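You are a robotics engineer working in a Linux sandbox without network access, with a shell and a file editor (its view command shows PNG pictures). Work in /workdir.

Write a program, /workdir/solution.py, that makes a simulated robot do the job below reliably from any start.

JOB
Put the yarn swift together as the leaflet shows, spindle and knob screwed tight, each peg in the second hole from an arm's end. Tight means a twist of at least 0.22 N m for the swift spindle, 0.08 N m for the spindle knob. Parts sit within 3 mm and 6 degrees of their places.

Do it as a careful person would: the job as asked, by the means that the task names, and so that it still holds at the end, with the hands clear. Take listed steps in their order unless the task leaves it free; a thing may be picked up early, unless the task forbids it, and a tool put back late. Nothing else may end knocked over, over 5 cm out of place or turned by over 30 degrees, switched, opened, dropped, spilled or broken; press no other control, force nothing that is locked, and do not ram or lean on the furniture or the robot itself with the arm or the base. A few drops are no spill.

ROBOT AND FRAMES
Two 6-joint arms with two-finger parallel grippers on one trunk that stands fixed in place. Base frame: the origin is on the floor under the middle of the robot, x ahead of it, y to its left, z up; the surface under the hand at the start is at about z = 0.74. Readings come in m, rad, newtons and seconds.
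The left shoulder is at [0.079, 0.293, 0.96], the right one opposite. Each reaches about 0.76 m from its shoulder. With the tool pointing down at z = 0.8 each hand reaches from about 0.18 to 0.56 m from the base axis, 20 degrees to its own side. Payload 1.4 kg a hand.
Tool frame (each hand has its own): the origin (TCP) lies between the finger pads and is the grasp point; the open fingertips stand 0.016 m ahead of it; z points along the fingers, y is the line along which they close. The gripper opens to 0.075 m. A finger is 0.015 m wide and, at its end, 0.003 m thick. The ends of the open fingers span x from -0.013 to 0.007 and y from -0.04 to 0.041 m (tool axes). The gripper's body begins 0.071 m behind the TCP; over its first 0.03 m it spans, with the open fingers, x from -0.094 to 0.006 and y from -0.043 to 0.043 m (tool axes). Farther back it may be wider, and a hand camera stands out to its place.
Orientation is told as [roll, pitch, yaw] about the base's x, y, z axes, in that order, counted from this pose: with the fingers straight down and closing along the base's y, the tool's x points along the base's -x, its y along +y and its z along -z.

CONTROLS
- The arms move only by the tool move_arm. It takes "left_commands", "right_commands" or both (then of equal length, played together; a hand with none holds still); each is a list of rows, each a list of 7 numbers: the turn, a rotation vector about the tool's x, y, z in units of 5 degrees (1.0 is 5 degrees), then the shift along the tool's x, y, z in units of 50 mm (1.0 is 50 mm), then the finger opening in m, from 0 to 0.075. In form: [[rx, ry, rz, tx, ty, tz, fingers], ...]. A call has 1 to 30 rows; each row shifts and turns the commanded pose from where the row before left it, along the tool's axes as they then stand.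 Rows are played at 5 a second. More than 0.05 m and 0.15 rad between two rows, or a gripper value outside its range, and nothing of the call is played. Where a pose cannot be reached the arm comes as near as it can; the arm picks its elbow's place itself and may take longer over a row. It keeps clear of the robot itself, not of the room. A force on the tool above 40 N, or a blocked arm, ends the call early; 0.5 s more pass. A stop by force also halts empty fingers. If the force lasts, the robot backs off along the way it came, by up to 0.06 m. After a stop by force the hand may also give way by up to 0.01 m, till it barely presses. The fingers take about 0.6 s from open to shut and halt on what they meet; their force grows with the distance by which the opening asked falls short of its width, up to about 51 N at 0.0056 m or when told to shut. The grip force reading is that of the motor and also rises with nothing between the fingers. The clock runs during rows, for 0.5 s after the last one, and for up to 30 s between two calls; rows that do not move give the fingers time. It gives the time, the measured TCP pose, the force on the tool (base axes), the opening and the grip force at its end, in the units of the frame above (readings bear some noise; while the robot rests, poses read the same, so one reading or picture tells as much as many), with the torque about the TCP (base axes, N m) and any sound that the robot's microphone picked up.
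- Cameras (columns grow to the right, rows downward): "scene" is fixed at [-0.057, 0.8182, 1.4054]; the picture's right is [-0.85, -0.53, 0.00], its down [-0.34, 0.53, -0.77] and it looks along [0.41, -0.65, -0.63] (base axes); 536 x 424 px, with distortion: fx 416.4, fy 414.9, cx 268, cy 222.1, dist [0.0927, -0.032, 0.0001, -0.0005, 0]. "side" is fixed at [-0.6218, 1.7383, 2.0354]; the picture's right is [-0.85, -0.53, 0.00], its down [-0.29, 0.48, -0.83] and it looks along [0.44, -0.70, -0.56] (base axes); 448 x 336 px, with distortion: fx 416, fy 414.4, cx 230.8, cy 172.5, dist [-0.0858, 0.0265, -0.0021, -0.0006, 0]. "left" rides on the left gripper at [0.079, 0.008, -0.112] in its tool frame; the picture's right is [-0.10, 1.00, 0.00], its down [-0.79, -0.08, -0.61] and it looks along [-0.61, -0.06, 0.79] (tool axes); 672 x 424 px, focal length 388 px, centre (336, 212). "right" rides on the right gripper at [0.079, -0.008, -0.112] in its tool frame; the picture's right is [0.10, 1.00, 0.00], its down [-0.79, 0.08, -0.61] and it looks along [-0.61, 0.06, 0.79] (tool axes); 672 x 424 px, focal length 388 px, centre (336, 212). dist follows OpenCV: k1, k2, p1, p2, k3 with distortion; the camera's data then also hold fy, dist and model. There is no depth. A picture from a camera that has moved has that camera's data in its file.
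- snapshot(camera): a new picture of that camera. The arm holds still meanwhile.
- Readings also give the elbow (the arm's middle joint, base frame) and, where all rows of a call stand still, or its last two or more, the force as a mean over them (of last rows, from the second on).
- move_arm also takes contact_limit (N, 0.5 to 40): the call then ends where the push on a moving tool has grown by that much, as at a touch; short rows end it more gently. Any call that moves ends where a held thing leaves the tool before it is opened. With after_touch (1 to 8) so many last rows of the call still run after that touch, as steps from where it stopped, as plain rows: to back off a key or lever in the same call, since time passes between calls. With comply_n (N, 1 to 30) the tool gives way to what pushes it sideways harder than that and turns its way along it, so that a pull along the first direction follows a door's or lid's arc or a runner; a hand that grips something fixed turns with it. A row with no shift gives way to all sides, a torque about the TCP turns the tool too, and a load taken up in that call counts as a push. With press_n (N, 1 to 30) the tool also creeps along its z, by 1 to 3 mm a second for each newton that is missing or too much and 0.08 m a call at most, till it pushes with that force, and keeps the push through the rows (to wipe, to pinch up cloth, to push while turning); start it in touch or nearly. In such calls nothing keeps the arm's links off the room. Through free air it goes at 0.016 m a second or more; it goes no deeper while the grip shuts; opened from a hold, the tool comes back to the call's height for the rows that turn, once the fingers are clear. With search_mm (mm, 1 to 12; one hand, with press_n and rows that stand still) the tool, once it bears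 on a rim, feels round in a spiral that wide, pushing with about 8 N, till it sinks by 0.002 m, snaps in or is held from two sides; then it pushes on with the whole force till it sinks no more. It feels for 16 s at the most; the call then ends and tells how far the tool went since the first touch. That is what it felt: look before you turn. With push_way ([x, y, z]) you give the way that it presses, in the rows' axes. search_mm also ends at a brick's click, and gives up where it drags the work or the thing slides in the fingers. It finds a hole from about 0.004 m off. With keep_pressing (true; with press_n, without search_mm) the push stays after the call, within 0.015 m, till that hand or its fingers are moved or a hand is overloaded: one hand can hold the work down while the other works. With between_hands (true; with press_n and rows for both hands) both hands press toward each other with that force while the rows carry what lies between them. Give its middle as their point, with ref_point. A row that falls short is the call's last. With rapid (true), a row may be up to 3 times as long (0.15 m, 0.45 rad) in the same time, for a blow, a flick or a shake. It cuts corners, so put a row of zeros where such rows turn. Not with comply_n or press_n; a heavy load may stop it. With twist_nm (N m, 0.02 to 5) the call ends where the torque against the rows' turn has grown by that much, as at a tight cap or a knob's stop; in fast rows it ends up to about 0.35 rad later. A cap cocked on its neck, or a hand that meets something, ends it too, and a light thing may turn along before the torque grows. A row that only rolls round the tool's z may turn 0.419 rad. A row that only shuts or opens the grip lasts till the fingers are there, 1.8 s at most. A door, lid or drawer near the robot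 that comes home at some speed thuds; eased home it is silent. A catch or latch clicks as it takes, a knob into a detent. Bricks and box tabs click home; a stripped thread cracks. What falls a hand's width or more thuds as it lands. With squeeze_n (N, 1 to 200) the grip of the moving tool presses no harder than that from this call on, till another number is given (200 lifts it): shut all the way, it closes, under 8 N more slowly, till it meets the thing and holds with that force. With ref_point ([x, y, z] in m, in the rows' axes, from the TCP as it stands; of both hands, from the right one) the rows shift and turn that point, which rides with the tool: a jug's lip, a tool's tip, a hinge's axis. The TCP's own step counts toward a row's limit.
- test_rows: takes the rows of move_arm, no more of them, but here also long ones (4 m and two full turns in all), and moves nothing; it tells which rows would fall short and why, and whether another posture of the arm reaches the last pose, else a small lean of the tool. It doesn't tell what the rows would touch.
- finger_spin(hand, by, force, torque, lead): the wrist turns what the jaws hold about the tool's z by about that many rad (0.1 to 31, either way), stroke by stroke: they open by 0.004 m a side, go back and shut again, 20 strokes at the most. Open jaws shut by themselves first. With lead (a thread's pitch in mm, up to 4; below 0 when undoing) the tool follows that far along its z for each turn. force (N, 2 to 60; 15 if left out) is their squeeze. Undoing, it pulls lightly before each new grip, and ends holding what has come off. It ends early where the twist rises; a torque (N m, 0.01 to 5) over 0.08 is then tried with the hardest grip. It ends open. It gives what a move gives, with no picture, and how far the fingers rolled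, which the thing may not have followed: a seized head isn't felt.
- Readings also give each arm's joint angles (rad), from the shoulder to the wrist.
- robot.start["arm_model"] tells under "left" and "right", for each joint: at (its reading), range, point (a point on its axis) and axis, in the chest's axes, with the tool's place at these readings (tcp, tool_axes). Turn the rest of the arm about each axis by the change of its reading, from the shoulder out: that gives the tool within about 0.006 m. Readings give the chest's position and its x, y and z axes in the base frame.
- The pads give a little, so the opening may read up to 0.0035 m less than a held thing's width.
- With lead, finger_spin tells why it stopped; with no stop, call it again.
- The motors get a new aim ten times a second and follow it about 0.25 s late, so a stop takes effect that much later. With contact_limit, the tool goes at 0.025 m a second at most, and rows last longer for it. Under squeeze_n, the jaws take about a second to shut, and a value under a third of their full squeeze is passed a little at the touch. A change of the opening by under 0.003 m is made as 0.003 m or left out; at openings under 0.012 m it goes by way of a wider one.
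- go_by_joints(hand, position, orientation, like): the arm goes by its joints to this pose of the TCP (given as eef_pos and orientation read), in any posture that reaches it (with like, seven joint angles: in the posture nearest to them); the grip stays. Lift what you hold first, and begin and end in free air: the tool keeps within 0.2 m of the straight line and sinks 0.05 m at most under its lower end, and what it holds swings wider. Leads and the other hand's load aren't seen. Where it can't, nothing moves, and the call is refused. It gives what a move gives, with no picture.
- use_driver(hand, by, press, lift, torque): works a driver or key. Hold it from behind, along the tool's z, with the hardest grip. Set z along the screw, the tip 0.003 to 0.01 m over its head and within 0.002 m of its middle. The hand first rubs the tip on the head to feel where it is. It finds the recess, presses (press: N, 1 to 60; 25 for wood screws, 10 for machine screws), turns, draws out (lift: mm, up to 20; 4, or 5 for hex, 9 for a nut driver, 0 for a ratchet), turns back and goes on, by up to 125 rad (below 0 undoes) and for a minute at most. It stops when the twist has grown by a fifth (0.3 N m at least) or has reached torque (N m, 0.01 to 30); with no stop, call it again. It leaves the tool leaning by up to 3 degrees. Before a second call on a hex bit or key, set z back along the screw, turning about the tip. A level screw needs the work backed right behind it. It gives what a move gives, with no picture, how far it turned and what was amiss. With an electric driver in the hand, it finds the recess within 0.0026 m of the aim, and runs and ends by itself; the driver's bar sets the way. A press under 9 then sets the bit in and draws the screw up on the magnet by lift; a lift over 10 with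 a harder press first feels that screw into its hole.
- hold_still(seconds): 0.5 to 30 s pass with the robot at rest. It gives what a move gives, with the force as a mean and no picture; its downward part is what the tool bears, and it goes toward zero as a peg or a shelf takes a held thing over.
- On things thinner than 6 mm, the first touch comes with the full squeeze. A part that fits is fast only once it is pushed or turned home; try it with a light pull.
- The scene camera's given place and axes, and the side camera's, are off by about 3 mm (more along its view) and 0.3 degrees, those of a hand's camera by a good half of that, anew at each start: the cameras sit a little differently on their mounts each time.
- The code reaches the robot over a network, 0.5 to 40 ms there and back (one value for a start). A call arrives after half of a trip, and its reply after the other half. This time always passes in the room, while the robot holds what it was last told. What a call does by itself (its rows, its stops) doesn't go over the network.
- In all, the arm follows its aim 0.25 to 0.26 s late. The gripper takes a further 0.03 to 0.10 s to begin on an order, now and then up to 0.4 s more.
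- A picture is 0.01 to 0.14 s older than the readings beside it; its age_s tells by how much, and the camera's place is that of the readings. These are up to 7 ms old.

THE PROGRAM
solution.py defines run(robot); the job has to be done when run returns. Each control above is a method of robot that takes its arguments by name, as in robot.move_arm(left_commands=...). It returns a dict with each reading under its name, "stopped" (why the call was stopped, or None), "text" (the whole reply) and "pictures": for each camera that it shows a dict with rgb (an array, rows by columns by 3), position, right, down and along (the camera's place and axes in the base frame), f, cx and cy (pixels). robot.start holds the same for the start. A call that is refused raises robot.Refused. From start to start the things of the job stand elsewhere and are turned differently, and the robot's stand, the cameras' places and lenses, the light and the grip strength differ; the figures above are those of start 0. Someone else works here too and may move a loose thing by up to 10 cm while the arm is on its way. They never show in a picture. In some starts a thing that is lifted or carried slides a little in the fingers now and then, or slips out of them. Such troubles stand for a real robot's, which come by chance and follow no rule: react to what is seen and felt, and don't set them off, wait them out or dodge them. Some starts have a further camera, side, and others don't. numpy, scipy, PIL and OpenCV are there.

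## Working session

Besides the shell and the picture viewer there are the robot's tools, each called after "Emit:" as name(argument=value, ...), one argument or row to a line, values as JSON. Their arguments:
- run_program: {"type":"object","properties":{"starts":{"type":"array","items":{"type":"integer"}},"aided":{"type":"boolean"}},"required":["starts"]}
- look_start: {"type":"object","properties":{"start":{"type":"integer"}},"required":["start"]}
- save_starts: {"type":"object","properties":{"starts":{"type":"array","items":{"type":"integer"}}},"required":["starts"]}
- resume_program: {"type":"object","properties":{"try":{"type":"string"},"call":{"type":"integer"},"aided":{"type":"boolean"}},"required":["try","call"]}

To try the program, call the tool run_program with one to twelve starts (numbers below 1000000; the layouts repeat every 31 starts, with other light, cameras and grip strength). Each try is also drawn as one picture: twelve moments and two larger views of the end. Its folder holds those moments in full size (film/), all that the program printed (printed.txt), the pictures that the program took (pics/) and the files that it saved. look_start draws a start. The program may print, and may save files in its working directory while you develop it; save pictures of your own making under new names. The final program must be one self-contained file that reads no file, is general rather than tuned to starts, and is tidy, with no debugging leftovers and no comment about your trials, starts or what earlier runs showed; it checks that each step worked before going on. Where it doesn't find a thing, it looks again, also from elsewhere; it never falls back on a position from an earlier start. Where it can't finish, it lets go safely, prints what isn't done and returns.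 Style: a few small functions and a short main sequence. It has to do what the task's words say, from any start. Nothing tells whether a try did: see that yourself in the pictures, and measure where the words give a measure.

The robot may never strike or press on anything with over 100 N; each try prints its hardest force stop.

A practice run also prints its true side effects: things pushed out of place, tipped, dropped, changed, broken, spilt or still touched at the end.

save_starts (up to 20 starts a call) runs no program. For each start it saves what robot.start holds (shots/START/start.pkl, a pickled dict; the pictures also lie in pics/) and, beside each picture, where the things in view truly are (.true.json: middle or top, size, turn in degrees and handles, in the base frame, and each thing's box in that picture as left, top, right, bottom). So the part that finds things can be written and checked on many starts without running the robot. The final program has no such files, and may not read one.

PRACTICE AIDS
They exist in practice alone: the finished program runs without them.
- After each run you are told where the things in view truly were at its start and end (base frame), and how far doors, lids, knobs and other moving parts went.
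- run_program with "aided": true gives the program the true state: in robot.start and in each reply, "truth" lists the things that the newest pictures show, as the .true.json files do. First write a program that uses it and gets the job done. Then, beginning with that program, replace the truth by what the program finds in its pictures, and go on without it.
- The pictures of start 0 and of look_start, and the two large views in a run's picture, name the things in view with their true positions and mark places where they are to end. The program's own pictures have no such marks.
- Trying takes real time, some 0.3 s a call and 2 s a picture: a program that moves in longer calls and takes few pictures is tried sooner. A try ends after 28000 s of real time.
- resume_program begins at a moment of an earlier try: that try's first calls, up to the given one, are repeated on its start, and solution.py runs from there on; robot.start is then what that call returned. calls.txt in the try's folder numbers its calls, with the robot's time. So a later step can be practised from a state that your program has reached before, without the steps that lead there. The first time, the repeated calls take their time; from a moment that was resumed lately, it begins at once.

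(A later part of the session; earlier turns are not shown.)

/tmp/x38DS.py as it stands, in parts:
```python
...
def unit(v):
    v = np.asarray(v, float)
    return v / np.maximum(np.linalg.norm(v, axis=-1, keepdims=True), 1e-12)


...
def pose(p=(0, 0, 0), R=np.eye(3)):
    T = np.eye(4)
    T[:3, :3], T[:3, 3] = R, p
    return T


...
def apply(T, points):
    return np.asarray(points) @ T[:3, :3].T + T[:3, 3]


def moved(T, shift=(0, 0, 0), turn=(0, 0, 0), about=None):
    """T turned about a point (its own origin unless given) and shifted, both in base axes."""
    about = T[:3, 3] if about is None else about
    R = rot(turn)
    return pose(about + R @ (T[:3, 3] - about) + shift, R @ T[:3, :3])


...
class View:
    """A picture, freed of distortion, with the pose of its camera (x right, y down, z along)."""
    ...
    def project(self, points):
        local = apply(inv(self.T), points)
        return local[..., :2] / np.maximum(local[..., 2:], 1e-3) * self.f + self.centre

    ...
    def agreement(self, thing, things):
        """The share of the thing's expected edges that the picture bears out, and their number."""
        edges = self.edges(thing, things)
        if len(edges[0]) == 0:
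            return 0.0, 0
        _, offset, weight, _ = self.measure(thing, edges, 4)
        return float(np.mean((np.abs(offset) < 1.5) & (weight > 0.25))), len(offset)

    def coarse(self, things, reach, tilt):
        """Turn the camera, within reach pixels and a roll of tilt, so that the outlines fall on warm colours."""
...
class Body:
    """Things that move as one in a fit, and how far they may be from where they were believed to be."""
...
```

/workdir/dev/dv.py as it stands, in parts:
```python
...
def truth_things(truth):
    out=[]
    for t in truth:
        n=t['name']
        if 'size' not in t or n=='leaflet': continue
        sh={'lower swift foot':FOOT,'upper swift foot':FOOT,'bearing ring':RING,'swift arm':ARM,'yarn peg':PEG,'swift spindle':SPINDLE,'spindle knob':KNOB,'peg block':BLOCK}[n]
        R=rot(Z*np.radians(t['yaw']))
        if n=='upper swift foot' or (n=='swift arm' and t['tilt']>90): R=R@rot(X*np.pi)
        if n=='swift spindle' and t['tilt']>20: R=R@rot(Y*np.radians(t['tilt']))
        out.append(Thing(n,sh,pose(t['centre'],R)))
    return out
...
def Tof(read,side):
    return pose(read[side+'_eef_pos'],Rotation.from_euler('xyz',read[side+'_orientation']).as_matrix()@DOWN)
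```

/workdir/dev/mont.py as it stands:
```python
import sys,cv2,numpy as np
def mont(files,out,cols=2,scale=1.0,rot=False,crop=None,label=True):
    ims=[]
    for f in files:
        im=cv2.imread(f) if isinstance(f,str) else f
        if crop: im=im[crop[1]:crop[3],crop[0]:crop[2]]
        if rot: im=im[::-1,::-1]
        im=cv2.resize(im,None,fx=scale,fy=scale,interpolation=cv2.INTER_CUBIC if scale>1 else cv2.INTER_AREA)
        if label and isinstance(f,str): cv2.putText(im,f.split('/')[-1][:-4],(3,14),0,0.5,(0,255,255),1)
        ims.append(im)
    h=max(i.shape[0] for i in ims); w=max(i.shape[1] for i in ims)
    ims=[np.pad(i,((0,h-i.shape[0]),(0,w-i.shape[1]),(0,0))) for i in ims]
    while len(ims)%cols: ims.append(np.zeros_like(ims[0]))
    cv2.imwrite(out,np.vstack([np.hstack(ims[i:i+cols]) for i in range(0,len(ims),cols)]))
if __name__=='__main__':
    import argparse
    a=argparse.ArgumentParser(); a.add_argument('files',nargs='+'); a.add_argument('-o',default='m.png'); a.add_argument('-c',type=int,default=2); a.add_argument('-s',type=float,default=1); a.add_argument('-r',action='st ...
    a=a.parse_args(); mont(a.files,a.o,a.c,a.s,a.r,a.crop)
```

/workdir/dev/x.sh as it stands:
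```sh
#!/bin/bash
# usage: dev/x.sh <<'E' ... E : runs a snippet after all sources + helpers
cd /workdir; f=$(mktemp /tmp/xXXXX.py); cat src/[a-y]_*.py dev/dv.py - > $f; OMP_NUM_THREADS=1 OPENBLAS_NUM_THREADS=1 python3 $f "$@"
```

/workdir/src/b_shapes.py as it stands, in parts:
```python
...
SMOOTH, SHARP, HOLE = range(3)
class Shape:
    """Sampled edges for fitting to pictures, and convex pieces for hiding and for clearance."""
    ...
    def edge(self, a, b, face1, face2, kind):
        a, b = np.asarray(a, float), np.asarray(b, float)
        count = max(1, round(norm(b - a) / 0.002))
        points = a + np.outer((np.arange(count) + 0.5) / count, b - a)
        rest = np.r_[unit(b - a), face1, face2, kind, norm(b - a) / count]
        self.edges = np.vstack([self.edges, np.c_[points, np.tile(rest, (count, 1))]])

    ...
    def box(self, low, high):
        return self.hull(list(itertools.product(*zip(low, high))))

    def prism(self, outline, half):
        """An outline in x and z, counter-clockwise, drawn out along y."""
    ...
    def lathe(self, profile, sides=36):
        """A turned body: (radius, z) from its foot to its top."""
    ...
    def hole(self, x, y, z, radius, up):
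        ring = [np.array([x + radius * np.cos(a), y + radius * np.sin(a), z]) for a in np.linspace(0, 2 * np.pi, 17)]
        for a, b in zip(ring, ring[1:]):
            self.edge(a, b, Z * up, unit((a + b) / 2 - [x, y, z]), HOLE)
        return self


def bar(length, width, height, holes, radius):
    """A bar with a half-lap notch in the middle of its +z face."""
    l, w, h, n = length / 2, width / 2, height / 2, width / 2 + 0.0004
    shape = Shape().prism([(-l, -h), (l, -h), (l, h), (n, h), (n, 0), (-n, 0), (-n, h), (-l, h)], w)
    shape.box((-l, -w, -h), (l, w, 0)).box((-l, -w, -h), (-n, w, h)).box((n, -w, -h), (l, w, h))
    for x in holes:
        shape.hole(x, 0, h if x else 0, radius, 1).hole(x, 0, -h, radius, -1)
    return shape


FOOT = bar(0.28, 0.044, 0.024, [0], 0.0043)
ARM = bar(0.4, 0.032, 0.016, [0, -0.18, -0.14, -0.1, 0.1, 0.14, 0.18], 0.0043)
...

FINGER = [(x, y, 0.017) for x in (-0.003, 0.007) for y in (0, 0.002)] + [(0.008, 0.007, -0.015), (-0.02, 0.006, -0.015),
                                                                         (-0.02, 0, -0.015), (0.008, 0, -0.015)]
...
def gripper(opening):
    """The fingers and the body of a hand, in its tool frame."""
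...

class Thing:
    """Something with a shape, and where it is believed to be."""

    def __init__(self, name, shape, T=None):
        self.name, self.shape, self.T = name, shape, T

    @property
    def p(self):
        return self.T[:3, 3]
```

```bash
cd /workdir; python3 - <<'E'
import re
s=open('src/b_shapes.py').read()
a=s.index('def bar('); b=s.index('FINGER =')
s=s[:a]+'''def bar(length, width, height, notch_up, floor, pads, holes):
    """A bar with a half-lap notch whose floor is at that z. It stands on pads, and its low edges are rounded."""
    l, w, h, n = length / 2, width / 2, height / 2, width / 2 + 0.0004
    low = pads + 0.001 - h
    if notch_up:
        outline = [(-l, low), (l, low), (l, h), (n, h), (n, floor), (-n, floor), (-n, h), (-l, h)]
    else:
        outline = [(-l, low), (-n, low), (-n, floor), (n, floor), (n, low), (l, low), (l, h), (-l, h)]
    shape = Shape().prism(outline, w).box((-l, -w, low), (-n, w, h)).box((n, -w, low), (l, w, h))
    shape.box((-l, -w, low if notch_up else floor), (l, w, floor if notch_up else h))
    for x, radius in holes:
        shape.hole(x, 0, floor if notch_up and x == 0 else h, radius, 1)
    return shape


ARM_HOLES = [(x, 0.004) for x in (0, -0.18, -0.14, -0.1, 0.1, 0.14, 0.18)]
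LOWER_FOOT = bar(0.28, 0.044, 0.024, True, 0.0014, 0.003, [(0, 0.0062)])
UPPER_FOOT = bar(0.28, 0.044, 0.024, False, 0.002, 0.003, [(0, 0.0041)])
LOWER_ARM = bar(0.4, 0.032, 0.016, True, 0.0002, 0, ARM_HOLES)
UPPER_ARM = bar(0.4, 0.032, 0.016, False, 0.0005, 0, ARM_HOLES)
RING = Shape().lathe([(0.0146, -0.0046), (0.0152, 0.005)]).hole(0, 0, 0.005, 0.0039, 1)
KNOB = Shape().lathe([(0.009, -0.0115), (0.009, -0.006), (0.015, -0.006), (0.015, 0.008), (0.012, 0.0115)])
SPINDLE = Shape().lathe([(0.004, -0.045), (0.004, -0.025), (0.0168, -0.025), (0.0168, 0.002), (0.012, 0.009),
                         (0.004, 0.009), (0.004, 0.045)])
PEG = Shape().lathe([(0.004, -0.049), (0.004, -0.035), (0.007, -0.035), (0.006, 0.02), (0.008, 0.035), (0.008, 0.046), (0.005, 0.049)])
BLOCK = Shape().prism([(-0.095, -0.014), (0.095, -0.014), (0.095, 0.015), (-0.095, 0.015)], 0.055)
BLOCK.box((-0.095, -0.055, -0.015), (0.095, 0.055, 0.015))

'''+s[b:]
s=s.replace('''class Thing:''','''FINGER_OUTLINE = [  # mm, in the left hand's tool frame, fully open
    (8.9, -38.3, 9.0, 8.8, -42.8, -15.2), (9.0, -44.0, -19.0, 8.6, -59.6, -54.9), (8.6, -60.1, -57.4, 8.8, -60.0, -62.4),
    (-43.2, -36.3, -44.0, -6.0, -36.0, 9.0), (-2.1, -37.0, 13.6, 4.5, -37.1, 14.0), (7.5, -36.9, 12.0, 7.5, -38.4, 12.3),
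    (8.7, 43.6, -14.1, 8.8, 39.6, 8.0), (8.7, 57.3, -47.8, 8.9, 44.8, -18.5), (8.9, 59.1, -71.2, 8.7, 59.2, -56.0),
    (-8.1, 37.6, 13.7, -39.2, 38.5, -28.8), (1.8, 38.5, 18.3, -4.9, 38.3, 17.5), (7.7, 39.4, 12.0, 7.7, 38.0, 12.2),
    (8.5, 25.0, -65.5, 8.8, 7.3, -65.6)]


def finger_outline(sign):
    """The open fingers as the hand's own camera sees them; the right hand is the left one's mirror image."""
    shape, mirror = Shape(), np.array([1, sign, 1])
    for a, b in np.reshape(FINGER_OUTLINE, (-1, 2, 3)) / 1000:
        sight = unit(np.array([0.079, 0.008, -0.112]) - a)
        out = unit(np.cross(b - a, sight))
        shape.edge(a * mirror, b * mirror, unit(out + sight) * mirror, unit(out - sight) * mirror, SMOOTH)
    return shape


class Thing:''')
open('src/b_shapes.py','w').write(s)
s=open('dev/dv.py').read()
s=s.replace("'lower swift foot':FOOT,'upper swift foot':FOOT","'lower swift foot':LOWER_FOOT,'upper swift foot':UPPER_FOOT").replace("'swift arm':ARM","'swift arm':UPPER_ARM if t['tilt']>90 else LOWER_ARM")
s=s.replace("        if n=='upper swift foot' or (n=='swift arm' and t['tilt']>90): R=R@rot(X*np.pi)\n","")
open('dev/dv.py','w').write(s)
E
cat > src/d_kin.py <<'E'

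# ---------------------------------------------------------------- kinematics

LIMITS = np.array([[-2.583, 3.019], [-1.536, 2.059], [0.34, 3.054], [-1.536, 1.536], [0.035, 3.107], [-2.059, 2.059]])
UPPER, FORE, BEND, WRIST = 0.264, 0.2523, 0.2403, 0.0739
WRIST_TO_TCP = np.array([0.044, 0, 0.1664])


def shoulder(sign):
    return np.array([0.06, 0.3 * sign, 0.96])


def forward(sign, q):
    """The tool's pose and the places of shoulder, elbow and the two wrist joints. sign is 1 for the left arm."""
    out = np.array([np.cos(q[0]), -sign * np.sin(q[0]), 0])

    def leaning(angle):
        return out * np.sin(angle) + Z * np.cos(angle)

    pitch = q[1] + q[2] + q[3]
    joints = shoulder(sign) + np.cumsum([0.02 * out, UPPER * leaning(q[1]), FORE * leaning(q[1] + q[2] - BEND),
                                         WRIST * leaning(pitch)], axis=0)
    ahead = leaning(pitch - np.pi / 2)
    R = np.column_stack([-ahead, np.cross(Z, out), leaning(pitch)])
    R = rot(ahead * sign * (q[4] - np.pi / 2)) @ R @ rot(-Z * sign * q[5])
    return pose(joints[3] + R @ WRIST_TO_TCP, R), joints


def inverse(sign, T):
    """The joint angles for one tool pose or a stack of them; not a number where it is too far."""
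    R = T[..., :3, :3]
    x, y, z = np.moveaxis(T[..., :3, 3] - R @ WRIST_TO_TCP - shoulder(sign), -1, 0)
    turn = np.arctan2(y, x)
    c, s = np.cos(turn), np.sin(turn)
    pitch = np.arctan2(R[..., 0, 2] * c + R[..., 1, 2] * s, R[..., 2, 2]) % (2 * np.pi)
    lean = np.arcsin(np.clip(R[..., 1, 2] * c - R[..., 0, 2] * s, -1, 1))
    ahead = np.stack([-c * np.cos(pitch), -s * np.cos(pitch), np.sin(pitch)], -1)
    roll = np.arctan2((ahead * R[..., 1]).sum(-1), -(ahead * R[..., 0]).sum(-1))
    r, h = np.hypot(x, y) - 0.02 - WRIST * np.sin(pitch), z - WRIST * np.cos(pitch)
    fold = (r * r + h * h - UPPER ** 2 - FORE ** 2) / (2 * UPPER * FORE)
    elbow = np.arccos(np.where(np.abs(fold) > 1, np.nan, fold))
    lift = np.arctan2(r, h) - np.arctan2(FORE * np.sin(elbow), UPPER + FORE * fold)
    return np.stack([-sign * turn, lift, elbow + BEND, pitch - lift - elbow - BEND, np.pi / 2 + sign * lean, -sign * roll], -1)


def slack(q):
    """How far the joints are from their nearest end, in rad."""
    return np.nan_to_num(np.minimum(q - LIMITS[:, 0], LIMITS[:, 1] - q).min(-1), nan=-1.0)

E
cat > /tmp/err.py <<'E'
D=pickle.load(open(sys.argv[1],'rb')); L=D['log']
MT={}
for side,sg in (('left',1),('right',-1)):
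    w=View(D['start']['pictures'][side]); w.T=inv(Tof(D['start'],side))@w.T
    fit(w,[Body([Thing('f',finger_outline(sg),pose())],[1e-6]*6)],[],np.diag(1/np.square([.002]*3+[.002]*3)),w.T[:3,3].copy(),reaches=(24,20,14,10,6,4,3,3)); MT[side]=w.T
things=truth_things(D['truth']); T0=[t.T.copy() for t in things]
VT={}
for rnd in range(3):
    acc=[[] for t in things]; out=[]
    for i,l in enumerate(L):
        for t,T in zip(things,T0): t.T=T.copy()
        v=View(l['pic']); s=l['side']; T=Tof(l['read'],s); M=MT[s]; v.T=T@M
        v.hand=Thing('hand',gripper(l['read'][s+'_opening']),T.copy())
        if i in VT: v.T=VT[i]
        else: v.coarse(things,45,0.125)
        v.hand.T=v.T@inv(M)
        bodies=[Body([t],[.0005,.0005,.0001,.0005,.0005,.005] if rnd<2 else [.0002,.0002,.0001,.0005,.0005,.001]) for t in things]
        st,cov=fit(v,bodies,things,np.diag(1/np.square([.02]*3+[.1]*3)),v.hand.T[:3,3],reaches=(12,10,8,6,4,3,3) if rnd==0 else (8,6,4,3))
        VT[i]=v.T
        for k,t in enumerate(things):
            if v.agreement(t,things)[1]>60: acc[k].append(st[k+1])
        ag=[v.agreement(t,things) for t in things]; n=sum(a[1] for a in ag); q=sum(a[0]*a[1] for a in ag)/max(n,1)
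        out.append(dict(side=s,read=T,true=v.T@inv(M),cov=cov[:6,:6],q=q,cam=v.T,things=[t.T for t in things],cmd=l['cmd'],M=M))
    for k in range(len(things)):
        if acc[k]: m=np.mean(acc[k],0)*1.5; T0[k]=moved(T0[k],m[:3]*[1,1,0],m[3:]*[0,0,1])
pickle.dump(out,open(sys.argv[2],'wb'))
for i,o in enumerate(out):
    sg=1 if o['side']=='left' else -1; q=inverse(sg,o['read']); dq=inverse(sg,o['true'])-q; g=gap(o['read'],o['true']); R=o['read'][:3,:3]
    print(i,o['side'][0],q.round(2),'dq',np.degrees(dq).round(1),'tool',(R.T@g[:3]*1000).round(1),np.degrees(R.T@g[3:]).round(1),'%.2f'%o['q'],np.degrees(np.sqrt(np.diag(o['cov'])[3:5])).max().round(1))
E
dev/x.sh runs/005_start0/data.pkl /tmp/fit0.pkl < /tmp/err.py
```

```text
0 l [-0.25  0.39  1.72  0.9   1.7  -0.48] dq [ 1.   0.9 -1.5  2.   1.6  2.5] tool [-0.2 -3.2 -2.5] [-0.7  1.8 -1.4] 1.00 0.4
1 l [-0.25  0.17  1.93  0.89  1.46 -0.52] dq [ 0.8  0.7 -1.   1.5  1.9  2.6] tool [ 1.7 -1.3 -1.3] [-1.  2. -2.] 0.97 0.2
2 l [ 0.18 -0.04  2.08  1.01  1.48  1.62] dq [ 0.4  1.1 -1.   1.2  2.3  2.2] tool [-4.9 -1.1  2.6] [-1.2 -2.4 -1.8] 0.98 0.3
3 l [-0.17  0.56  1.33  1.1   1.7   1.22] dq [ 0.9  0.9 -1.5  1.8  1.5  2.3] tool [ 2.3 -1.   0.1] [-1.5 -1.  -1.3] 1.00 0.7
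4 l [0.25 0.5  1.46 1.3  1.39 1.47] dq [ 0.4  1.1 -1.6  1.5  2.4  2. ] tool [-4.5 -1.4  1.5] [-1.2 -2.4 -1.8] 0.97 0.1
5 l [-0.26 -0.01  2.18  1.    1.31  0.81] dq [ 1.2  0.8 -0.7  0.8  2.   2.7] tool [-0.1 -0.   2.2] [-2.2 -0.8 -1.7] 0.95 0.2
6 l [0.16 0.53 1.34 1.34 1.48 0.92] dq [ 0.7  1.2 -1.8  1.4  2.1  2.2] tool [-2.  -1.1  1.1] [-2.  -1.2 -1.6] 0.95 0.2
7 l [-0.31  0.09  1.92  1.07  1.74  0.6 ] dq [ 1.1  0.8 -0.7  1.1  1.5  2.6] tool [ 1.4 -1.5 -0.1] [-1.8 -0.1 -1.4] 1.00 0.3
8 l [ 0.02 -0.    2.    0.97  1.75 -0.02] dq [ 0.5  0.9 -0.9  1.3  1.8  2.2] tool [ 0.8  1.3 -0.7] [-1.7  1.2 -1.5] 0.96 0.2
9 l [-0.09  0.55  1.43  1.07  1.28  1.2 ] dq [ 0.7  1.  -1.2  1.4  2.   2.2] tool [-0.5  0.7  4.1] [-1.9 -1.3 -1.8] 0.96 0.7
10 l [0.26 0.58 1.36 1.1  1.37 0.04] dq [ 0.4  1.4 -2.1  2.2  2.3  2.1] tool [0.4 2.3 0.4] [-2.3  1.4 -2. ] 0.87 0.2
11 l [ 0.03  0.29  1.86  1.2   1.7  -0.18] dq [ 0.8  0.7 -1.   0.8  1.7  2.2] tool [-1.2  0.3 -1.9] [-1.8  0.7 -1.3] 0.99 0.2
12 l [0.16 0.64 1.3  1.01 1.55 0.95] dq [ 0.5  2.1 -3.6  3.4  2.3  2.2] tool [-2.3 -0.2  1.5] [-2.8 -0.8 -1.7] 1.00 0.5
13 l [-0.19  0.58  1.31  1.34  1.55 -0.59] dq [ 1.   1.2 -2.   1.8  1.8  2.5] tool [-1.5 -2.2 -2.3] [-1.1  1.8 -1.5] 0.96 0.2
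14 l [0.37 0.12 2.02 0.91 1.53 0.6 ] dq [ 0.3  0.8 -0.9  1.2  2.5  1.9] tool [-2.4  4.1  0.8] [-2.7 -0.5 -1.6] 0.88 0.1
15 l [ 0.12  0.46  1.62  1.    1.46 -0.98] dq [ 0.8  0.8 -1.4  1.8  2.   2.2] tool [ 1.2 -2.  -1.7] [-0.1  2.4 -1.6] 0.92 0.1
16 l [-0.03  0.33  1.8   0.98  1.72 -1.09] dq [ 0.9  0.6 -0.8  1.3  1.8  2.5] tool [-0.  -2.3 -2.6] [-0.1  2.  -1.4] 0.99 0.2
17 l [0.15 0.77 1.06 1.28 1.81 0.86] dq [1.2 0.2 0.2 0.2 3.2 2.9] tool [ 0.9 -0.6  1.9] [-2.3 -2.3 -1.7] 0.97 0.6
18 l [0.07 0.17 1.98 1.13 1.57 1.49] dq [ 0.7  0.7 -0.9  1.   2.2  2.1] tool [-3.3 -0.9  1. ] [-1.  -2.3 -1.4] 0.98 0.2
19 l [-0.25  0.36  1.64  1.07  1.52  1.08] dq [ 0.9  0.8 -1.2  1.6  1.7  2.4] tool [ 1.1 -0.4  0.5] [-1.8 -1.  -1.5] 0.96 0.3
20 l [-0.35  0.42  1.55  1.36  1.66 -0.69] dq [ 1.1  1.1 -1.4  1.3  1.4  2.4] tool [-2.5 -2.  -2.2] [-0.7  1.6 -1.2] 0.91 0.2
21 l [ 0.17  0.32  1.78  0.71  1.6  -0.4 ] dq [ 0.4  1.  -1.4  1.8  1.9  2.1] tool [ 1.8  0.3 -0.5] [-1.1  1.9 -1.6] 0.92 0.2
22 l [0.37 0.85 1.01 1.28 1.57 0.37] dq [ 0.5  1.7 -2.9  2.3  2.6  2.1] tool [-1.9  1.9  0.4] [-2.8  0.  -1.6] 0.91 0.2
23 l [0.37 0.93 1.16 1.04 1.57 0.37] dq [ 0.3  1.1 -2.1  2.2  2.6  2.1] tool [-1.1  3.2 -0.5] [-2.8  0.1 -1.8] 0.93 0.2
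24 l [0.31 0.68 1.31 1.15 1.57 1.5 ] dq [ 0.6  1.  -1.7  1.8  2.4  1.8] tool [-2.5 -0.3  1.6] [-1.2 -2.3 -1.2] 0.99 0.2
25 l [0.31 0.77 1.47 0.91 1.57 1.51] dq [ 0.1  0.9 -1.6  1.9  1.8  1.6] tool [-4.3 -0.1  0.9] [-1.3 -1.7 -1.5] 0.95 0.2
26 l [0.22 0.4  1.76 1.   1.57 0.22] dq [ 0.7  0.8 -1.3  1.5  2.1  2.2] tool [-0.2  0.8 -0.9] [-2.3  0.5 -1.6] 0.96 0.2
27 l [0.21 0.57 1.94 0.62 1.57 0.21] dq [ 0.6  0.8 -1.6  2.1  2.1  2.1] tool [-0.6  1.3 -1.5] [-2.3  0.8 -1.5] 0.99 0.2
28 l [0.11 0.27 1.92 0.95 1.57 1.3 ] dq [ 0.9  0.7 -1.   1.3  2.4  2.2] tool [-1.8 -0.1  1.3] [-1.6 -2.1 -1.3] 0.96 0.2
29 l [0.11 0.49 2.09 0.55 1.57 1.31] dq [ 0.6  0.5 -0.8  1.1  2.4  2.4] tool [-3.6 -0.2  1.4] [-1.3 -2.2 -1.8] 0.94 0.2
30 l [-0.27  0.52  1.57  1.05  1.57 -0.27] dq [ 1.1  0.7 -1.2  1.5  1.7  2.5] tool [ 0.3 -3.7 -1.4] [-1.4  1.4 -1.4] 0.99 0.2
31 l [-0.27  0.65  1.69  0.8   1.57 -0.27] dq [ 1.1  0.8 -1.7  2.4  1.6  2.4] tool [ 0.5 -4.  -2.7] [-1.2  1.8 -1.3] 0.95 0.3
32 l [-0.4   0.5   1.62  1.04  1.57  0.79] dq [ 0.9  0.7 -1.1  1.5  1.4  2.3] tool [ 2.4 -1.4 -0.1] [-1.8 -0.2 -1.4] 1.00 0.3
33 l [-0.4   0.61  1.76  0.77  1.57  0.8 ] dq [ 1.4  0.5 -1.1  1.8  1.7  2.7] tool [ 4.  -2.8 -0.8] [-2.  -0.5 -1.4] 1.00 0.5
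34 l [-0.19  0.43  1.85  1.36  1.65 -0.16] dq [ 0.6  0.3 -0.6  0.5  1.5  2.2] tool [-0.4  0.7 -2.2] [-1.7  0.4 -1.7] 1.00 0.2
35 l [-0.49  0.59  1.88  1.03  1.75 -0.45] dq [ 1.2  0.5 -0.8  1.   0.9  2.4] tool [-2.  -3.4 -3.1] [-1.1  0.9 -1.2] 0.97 0.2
36 l [-0.2   0.5   2.06  0.98  1.65 -0.18] dq [ 0.8  0.3 -0.7  0.7  1.5  2.3] tool [-0.9  0.2 -2.6] [-1.8  0.5 -1.5] 1.00 0.2
37 l [-0.3   0.34  1.75  1.05  1.57 -0.3 ] dq [ 1.1  0.9 -1.1  1.   1.7  2.6] tool [-1.  -3.  -0.2] [-1.4  1.3 -1.4] 0.98 0.2
38 l [-0.3   0.34  1.75  1.05  1.57 -0.3 ] dq [ 1.   1.  -1.2  1.4  1.5  2.4] tool [-0.5 -2.6 -0.7] [-1.2  1.5 -1.4] 0.97 0.2
39 l [-0.3   0.34  1.75  1.05  1.57 -0.3 ] dq [ 0.9  1.  -1.3  1.4  1.5  2.3] tool [-0.5 -2.2 -0.7] [-1.1  1.5 -1.4] 0.98 0.1
40 l [-0.3   0.34  1.75  1.05  1.57 -0.3 ] dq [ 0.9  1.1 -1.3  1.4  1.5  2.3] tool [-0.5 -2.2 -0.8] [-1.1  1.5 -1.4] 0.97 0.1
41 l [-0.3   0.34  1.75  1.05  1.57 -0.3 ] dq [ 0.9  1.  -1.3  1.4  1.5  2.3] tool [-0.4 -2.1 -0.7] [-1.1  1.5 -1.4] 0.97 0.1
42 r [0.71 0.73 1.09 1.32 1.59 0.37] dq [ 1.3 -0.9  1.5 -2.6  0.5 -5.6] tool [-2.   5.   1.1] [-0.2 -2.1 -6.8] 0.87 0.1
43 r [ 0.48 -0.05  1.96  1.19  1.4  -1.17] dq [ 1.9 -1.8  1.4 -2.2  0.3 -4.9] tool [-8.8 -3.8  0.2] [ 2.2 -0.6 -7.3] 0.87 0.1
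44 r [0.57 0.18 1.87 0.99 1.61 1.19] dq [ 1.3 -1.1  1.  -1.8  0.3 -5.5] tool [ 4.7  0.4 -1.4] [-1.7 -0.9 -6.7] 0.90 0.1
45 r [ 0.61  0.05  2.02  1.11  1.62 -1.07] dq [ 1.5 -1.2  1.  -1.8 -0.2 -5. ] tool [-8.5 -4.  -0.6] [ 1.8 -1.  -6.4] 0.90 0.1
46 r [0.49 0.14 1.92 0.99 1.61 0.74] dq [ 1.4 -1.3  1.3 -1.9  0.2 -5.6] tool [ 2.6  1.9 -0.8] [-1.3 -1.6 -6.9] 0.90 0.1
47 r [0.04 0.2  1.75 1.24 1.39 0.95] dq [ 1.1 -2.3  2.4 -2.8  0.  -6. ] tool [ 4.5 -2.4  1.2] [-1.9 -1.6 -7.5] 0.87 0.1
48 r [0.69 0.56 1.32 1.27 1.85 1.46] dq [ 1.4 -0.4  0.6 -1.6  0.1 -5.4] tool [ 8.2  1.3 -2.7] [-1.7 -0.4 -6.4] 0.85 0.2
49 r [0.45 0.08 1.91 0.99 1.6  1.39] dq [ 1.8 -1.5  1.3 -1.9  0.6 -5.2] tool [ 7.5 -1.7 -1.8] [-1.9 -0.8 -6.9] 0.84 0.1
50 r [0.4  0.06 1.97 0.98 1.48 1.18] dq [ 1.7 -1.6  1.4 -2.1  0.4 -5.3] tool [ 6.4 -0.5 -0.7] [-1.9 -1.1 -7.1] 0.88 0.1
51 r [ 0.65  0.51  1.42  0.92  1.46 -1.  ] dq [ 1.  -1.   1.5 -2.4  0.6 -5.9] tool [-7.6 -5.1 -0.6] [ 1.8 -0.7 -7. ] 0.89 0.1
52 r [0.73 0.82 0.84 1.3  1.77 1.22] dq [ 1.1  0.   0.1 -1.4  0.7 -5.6] tool [ 4.8  3.  -0.2] [-1.1 -1.  -6.4] 0.80 0.1
53 r [0.65 0.54 1.29 1.35 1.57 0.04] dq [ 1.5 -0.9  1.4 -2.4  0.3 -5.4] tool [-4.3  4.3  1.3] [ 0.4 -1.9 -6.8] 0.83 0.1
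54 r [-0.05  0.37  1.81  1.38  1.28  0.83] dq [ 0.8 -2.2  2.6 -3.3 -0.5 -6.3] tool [ 1.9 -2.4  4.8] [-1.9 -1.7 -7.8] 0.86 0.2
55 r [0.26 0.26 1.65 1.28 1.87 1.07] dq [ 1.  -3.9  3.9 -2.9 -0.3 -5.7] tool [ 6.9 -6.3 -3.8] [-2.7 -1.4 -5.9] 0.75 0.3
56 r [ 0.75  0.36  1.47  1.2   1.61 -0.54] dq [ 1.3 -0.8  1.  -2.   0.5 -5.4] tool [-7.9 -1.  -0.5] [ 1.3 -1.4 -6.6] 0.86 0.1
57 r [ 0.2   0.55  1.18  1.33  1.38 -0.57] dq [ 0.6 -2.4  3.2 -3.3  0.2 -6. ] tool [-3.5 -1.8 -0.5] [ 1.4 -1.8 -7.1] 0.92 0.1
58 r [0.62 0.5  1.39 1.   1.72 0.5 ] dq [ 1.2 -1.   1.5 -2.2  0.5 -5.8] tool [ 0.6  3.6 -1.2] [-0.6 -1.8 -6.7] 0.87 0.1
59 r [0.66 0.38 1.75 0.58 1.82 0.5 ] dq [ 1.2 -0.9  1.4 -2.   0.8 -5.8] tool [ 0.5  2.2 -2.4] [-0.5 -1.7 -6.4] 0.82 0.1
60 r [0.75 0.33 1.92 0.25 1.85 0.37] dq [ 1.3 -0.6  1.  -1.7  1.1 -5.9] tool [-1.2  2.4 -2.8] [-0.2 -1.7 -6.5] 0.84 0.1
```

```bash
cd /workdir; cat > /tmp/reg.py <<'E'
out=pickle.load(open(sys.argv[1],'rb'))
def jac(sg,q):
    T=forward(sg,q)[0]; return np.column_stack([gap(T,forward(sg,q+1e-5*e)[0])/1e-5 for e in np.eye(6)])
def feats(sg,T,cmd,which):
    q=inverse(sg,T); J=jac(sg,q); R=T[:3,:3]; cols=[];sd=[]
    cols.append(J); sd+=[.03]*5+[.07]
    if 'b' in which:
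        r=T[:3,3]-shoulder(sg); cols.append(np.column_stack([np.r_[e,0,0,0] for e in np.eye(3)]+[np.r_[np.cross(e,r),e] for e in np.eye(3)[:2]])); sd+=[.005]*3+[.01]*2
    if 't' in which:
        cols.append(np.vstack([R,np.zeros((3,3))])); sd+=[.005]*3
    if 'r' in which:
        cols.append(np.vstack([np.zeros((3,2)),R[:,:2]])); sd+=[.005]*2
    if 's' in which:
        cols.append(J[:,1:5]*J[2,1:5]); sd+=[.03]*4
    if 'g' in which:
        cols.append(J*(q-[0,.5,1.6,1.1,1.57,0])); sd+=[.01]*6
    if 'h' in which:
        cols.append(J*np.tanh((inverse(sg,pose(*cmd))-q)/.002)); sd+=[.003]*6
    return np.hstack(cols),np.array(sd)
for side,sg in (('left',1),('right',-1)):
    O=[o for o in out if o['side']==side]
    for which in ['','b','t','s','bt','bts','btsr','btsg','btsh']:
        A=[feats(sg,o['read'],o['cmd'],which) for o in O]; sd=A[0][1]; y=[gap(o['read'],o['true']) for o in O]
        W=[np.linalg.inv(o['cov']+np.diag(np.square([.0007]*3+[.002]*3))) for o in O]
        H=np.diag(1/sd**2)+sum(a[0].T@w@a[0] for a,w in zip(A,W)); b=sum(a[0].T@w@yy for a,w,yy in zip(A,W,y))
        res=np.array([yy-a[0]@np.linalg.solve(H-a[0].T@w@a[0],b-a[0].T@w@yy) for a,w,yy in zip(A,W,y)])
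        print(side,which,'LOO mm',(res[:,:3].std(0)*1000).round(2),'deg',np.degrees(res[:,3:].std(0)).round(2), (np.linalg.solve(H,b)*1000).round(1) if which in('bts','btsh','s') else '')
E
dev/x.sh /tmp/fit0.pkl < /tmp/reg.py
```

```text
left  LOO mm [1.14 2.47 1.17] deg [0.41 0.34 0.16] 
left b LOO mm [0.96 0.9  0.95] deg [0.23 0.34 0.16] 
left t LOO mm [0.89 2.32 1.01] deg [0.4  0.34 0.16] 
left s LOO mm [0.97 2.24 0.92] deg [0.38 0.26 0.17] [  11.9   18.8  -23.3   24.    31.7   38.1   18.2  -22.3  -52.2 -140.3]
left bt LOO mm [0.79 0.86 0.77] deg [0.23 0.34 0.16] 
left bts LOO mm [0.75 0.77 0.79] deg [0.22 0.23 0.16] [ 10.5   0.1  18.5  14.2  35.3  36.9   7.2  -0.9  -1.1  -1.3 -19.1  -0.2  -0.1  -1.2 -23.9   7.2 -80.7 -51.5]
left btsr LOO mm [0.75 0.77 0.79] deg [0.23 0.22 0.16] 
left btsg LOO mm [0.72 0.76 0.72] deg [0.24 0.23 0.15] 
left btsh LOO mm [0.75 0.76 0.81] deg [0.22 0.23 0.14] [ 10.7   3.   17.4  14.3  35.5  37.1   7.   -0.8  -0.7  -1.2 -20.7  -0.2  -0.2  -0.7 -20.6   4.3 -80.4 -43.5  -1.3   0.2  -0.2  -0.3  -0.9  -1.2]
right  LOO mm [2.06 1.78 1.77] deg [0.42 0.37 0.15] 
right b LOO mm [1.3  0.97 0.81] deg [0.2  0.27 0.2 ] 
right t LOO mm [2.28 2.   1.63] deg [0.41 0.37 0.15] 
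right s LOO mm [2.25 1.79 0.9 ] deg [0.35 0.33 0.15] [  19.4  -39.7   31.7  -37.9    5.3 -101.   -58.8   32.1  -57.5   51.2]
right bt LOO mm [1.25 0.97 0.8 ] deg [0.2  0.29 0.19] 
right bts LOO mm [1.34 0.89 0.74] deg [0.18 0.25 0.17] [  -6.    -7.1    9.8  -40.    -1.  -124.5   -8.2    6.2    0.5   -2.3   -7.6    0.3    0.5   -0.9  -22.     2.   -35.2  -16.3]
right btsr LOO mm [1.34 0.89 0.75] deg [0.18 0.26 0.17] 
right btsg LOO mm [1.29 0.99 0.64] deg [0.17 0.26 0.15] 
right btsh LOO mm [1.34 0.96 0.77] deg [0.18 0.25 0.18] [  -5.1   -6.6    9.4  -39.    -2.  -123.8   -8.1    5.9    0.2   -2.9   -8.4    0.3    0.5   -1.1  -21.6    4.5  -36.6  -13.6   -0.9    0.2    0.4    0.    -0.3   -1.1]
```

```bash
cd /workdir
dev/x.sh <<'E'
ims=[]
def wire(im,v,pts,col,k):
    for f in ConvexHull(pts).simplices:
        pass
    h=cv2.convexHull((v.project(pts)*k).astype(np.int32)); cv2.polylines(im,[h],True,col,1,cv2.LINE_AA)
def bx(lo,hi): return np.array(list(itertools.product(*zip(lo,hi))),float)
for s in (0,4,7,12):
    d=pickle.load(open(f'shots/{s}/start.pkl','rb')); v=View(d['pictures']['scene']); k=1.5
    im=cv2.resize((255*(v.rgb[:,:,::-1]/255)**.6).astype(np.uint8),None,fx=k,fy=k)
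    for z in (0.86,0.90):
        cv2.polylines(im,[(v.project(np.array([[.12,.45,z],[.12,-.45,z],[-.15,-.45,z],[-.15,.45,z]]))*k).astype(np.int32)],True,(0,0,255) if z>.88 else (255,0,0),1,cv2.LINE_AA)
    for side,sg in (('left',1),('right',-1)):
        T=Tof(d,side)
        for _,c in gripper(.075).hulls: wire(im,v,apply(T,c),(0,255,0),k)
        wire(im,v,apply(T,bx((.066,-.008+.008*sg-.007,-.14),(.105,.015+.008*sg,-.108))),(0,255,255),k)
        wire(im,v,apply(T,bx((-.076,-.032,-.2),(-.012,.032,-.1))),(0,255,255),k)
        for j in forward(sg,inverse(sg,T))[1]: cv2.circle(im,tuple((v.project(j)*k).astype(int)),4,(255,0,255),-1)
    for t in json.load(open(f'shots/{s}/pics/000_scene.true.json'))['things']:
        if t['name']=='leaflet':
            T=pose(t['centre'],rot(Z*np.radians(t['yaw']+90)))
            cv2.polylines(im,[(v.project(apply(T,[[-.0965,-.21,-.1325],[-.0965,.21,-.1325],[.04,.21,.1325],[.04,-.21,.1325]]))*k).astype(np.int32)],True,(0,0,255),1,cv2.LINE_AA)
    ims.append(im)
mont(ims,'m.png',2)
E
```

```text
(no output)
```

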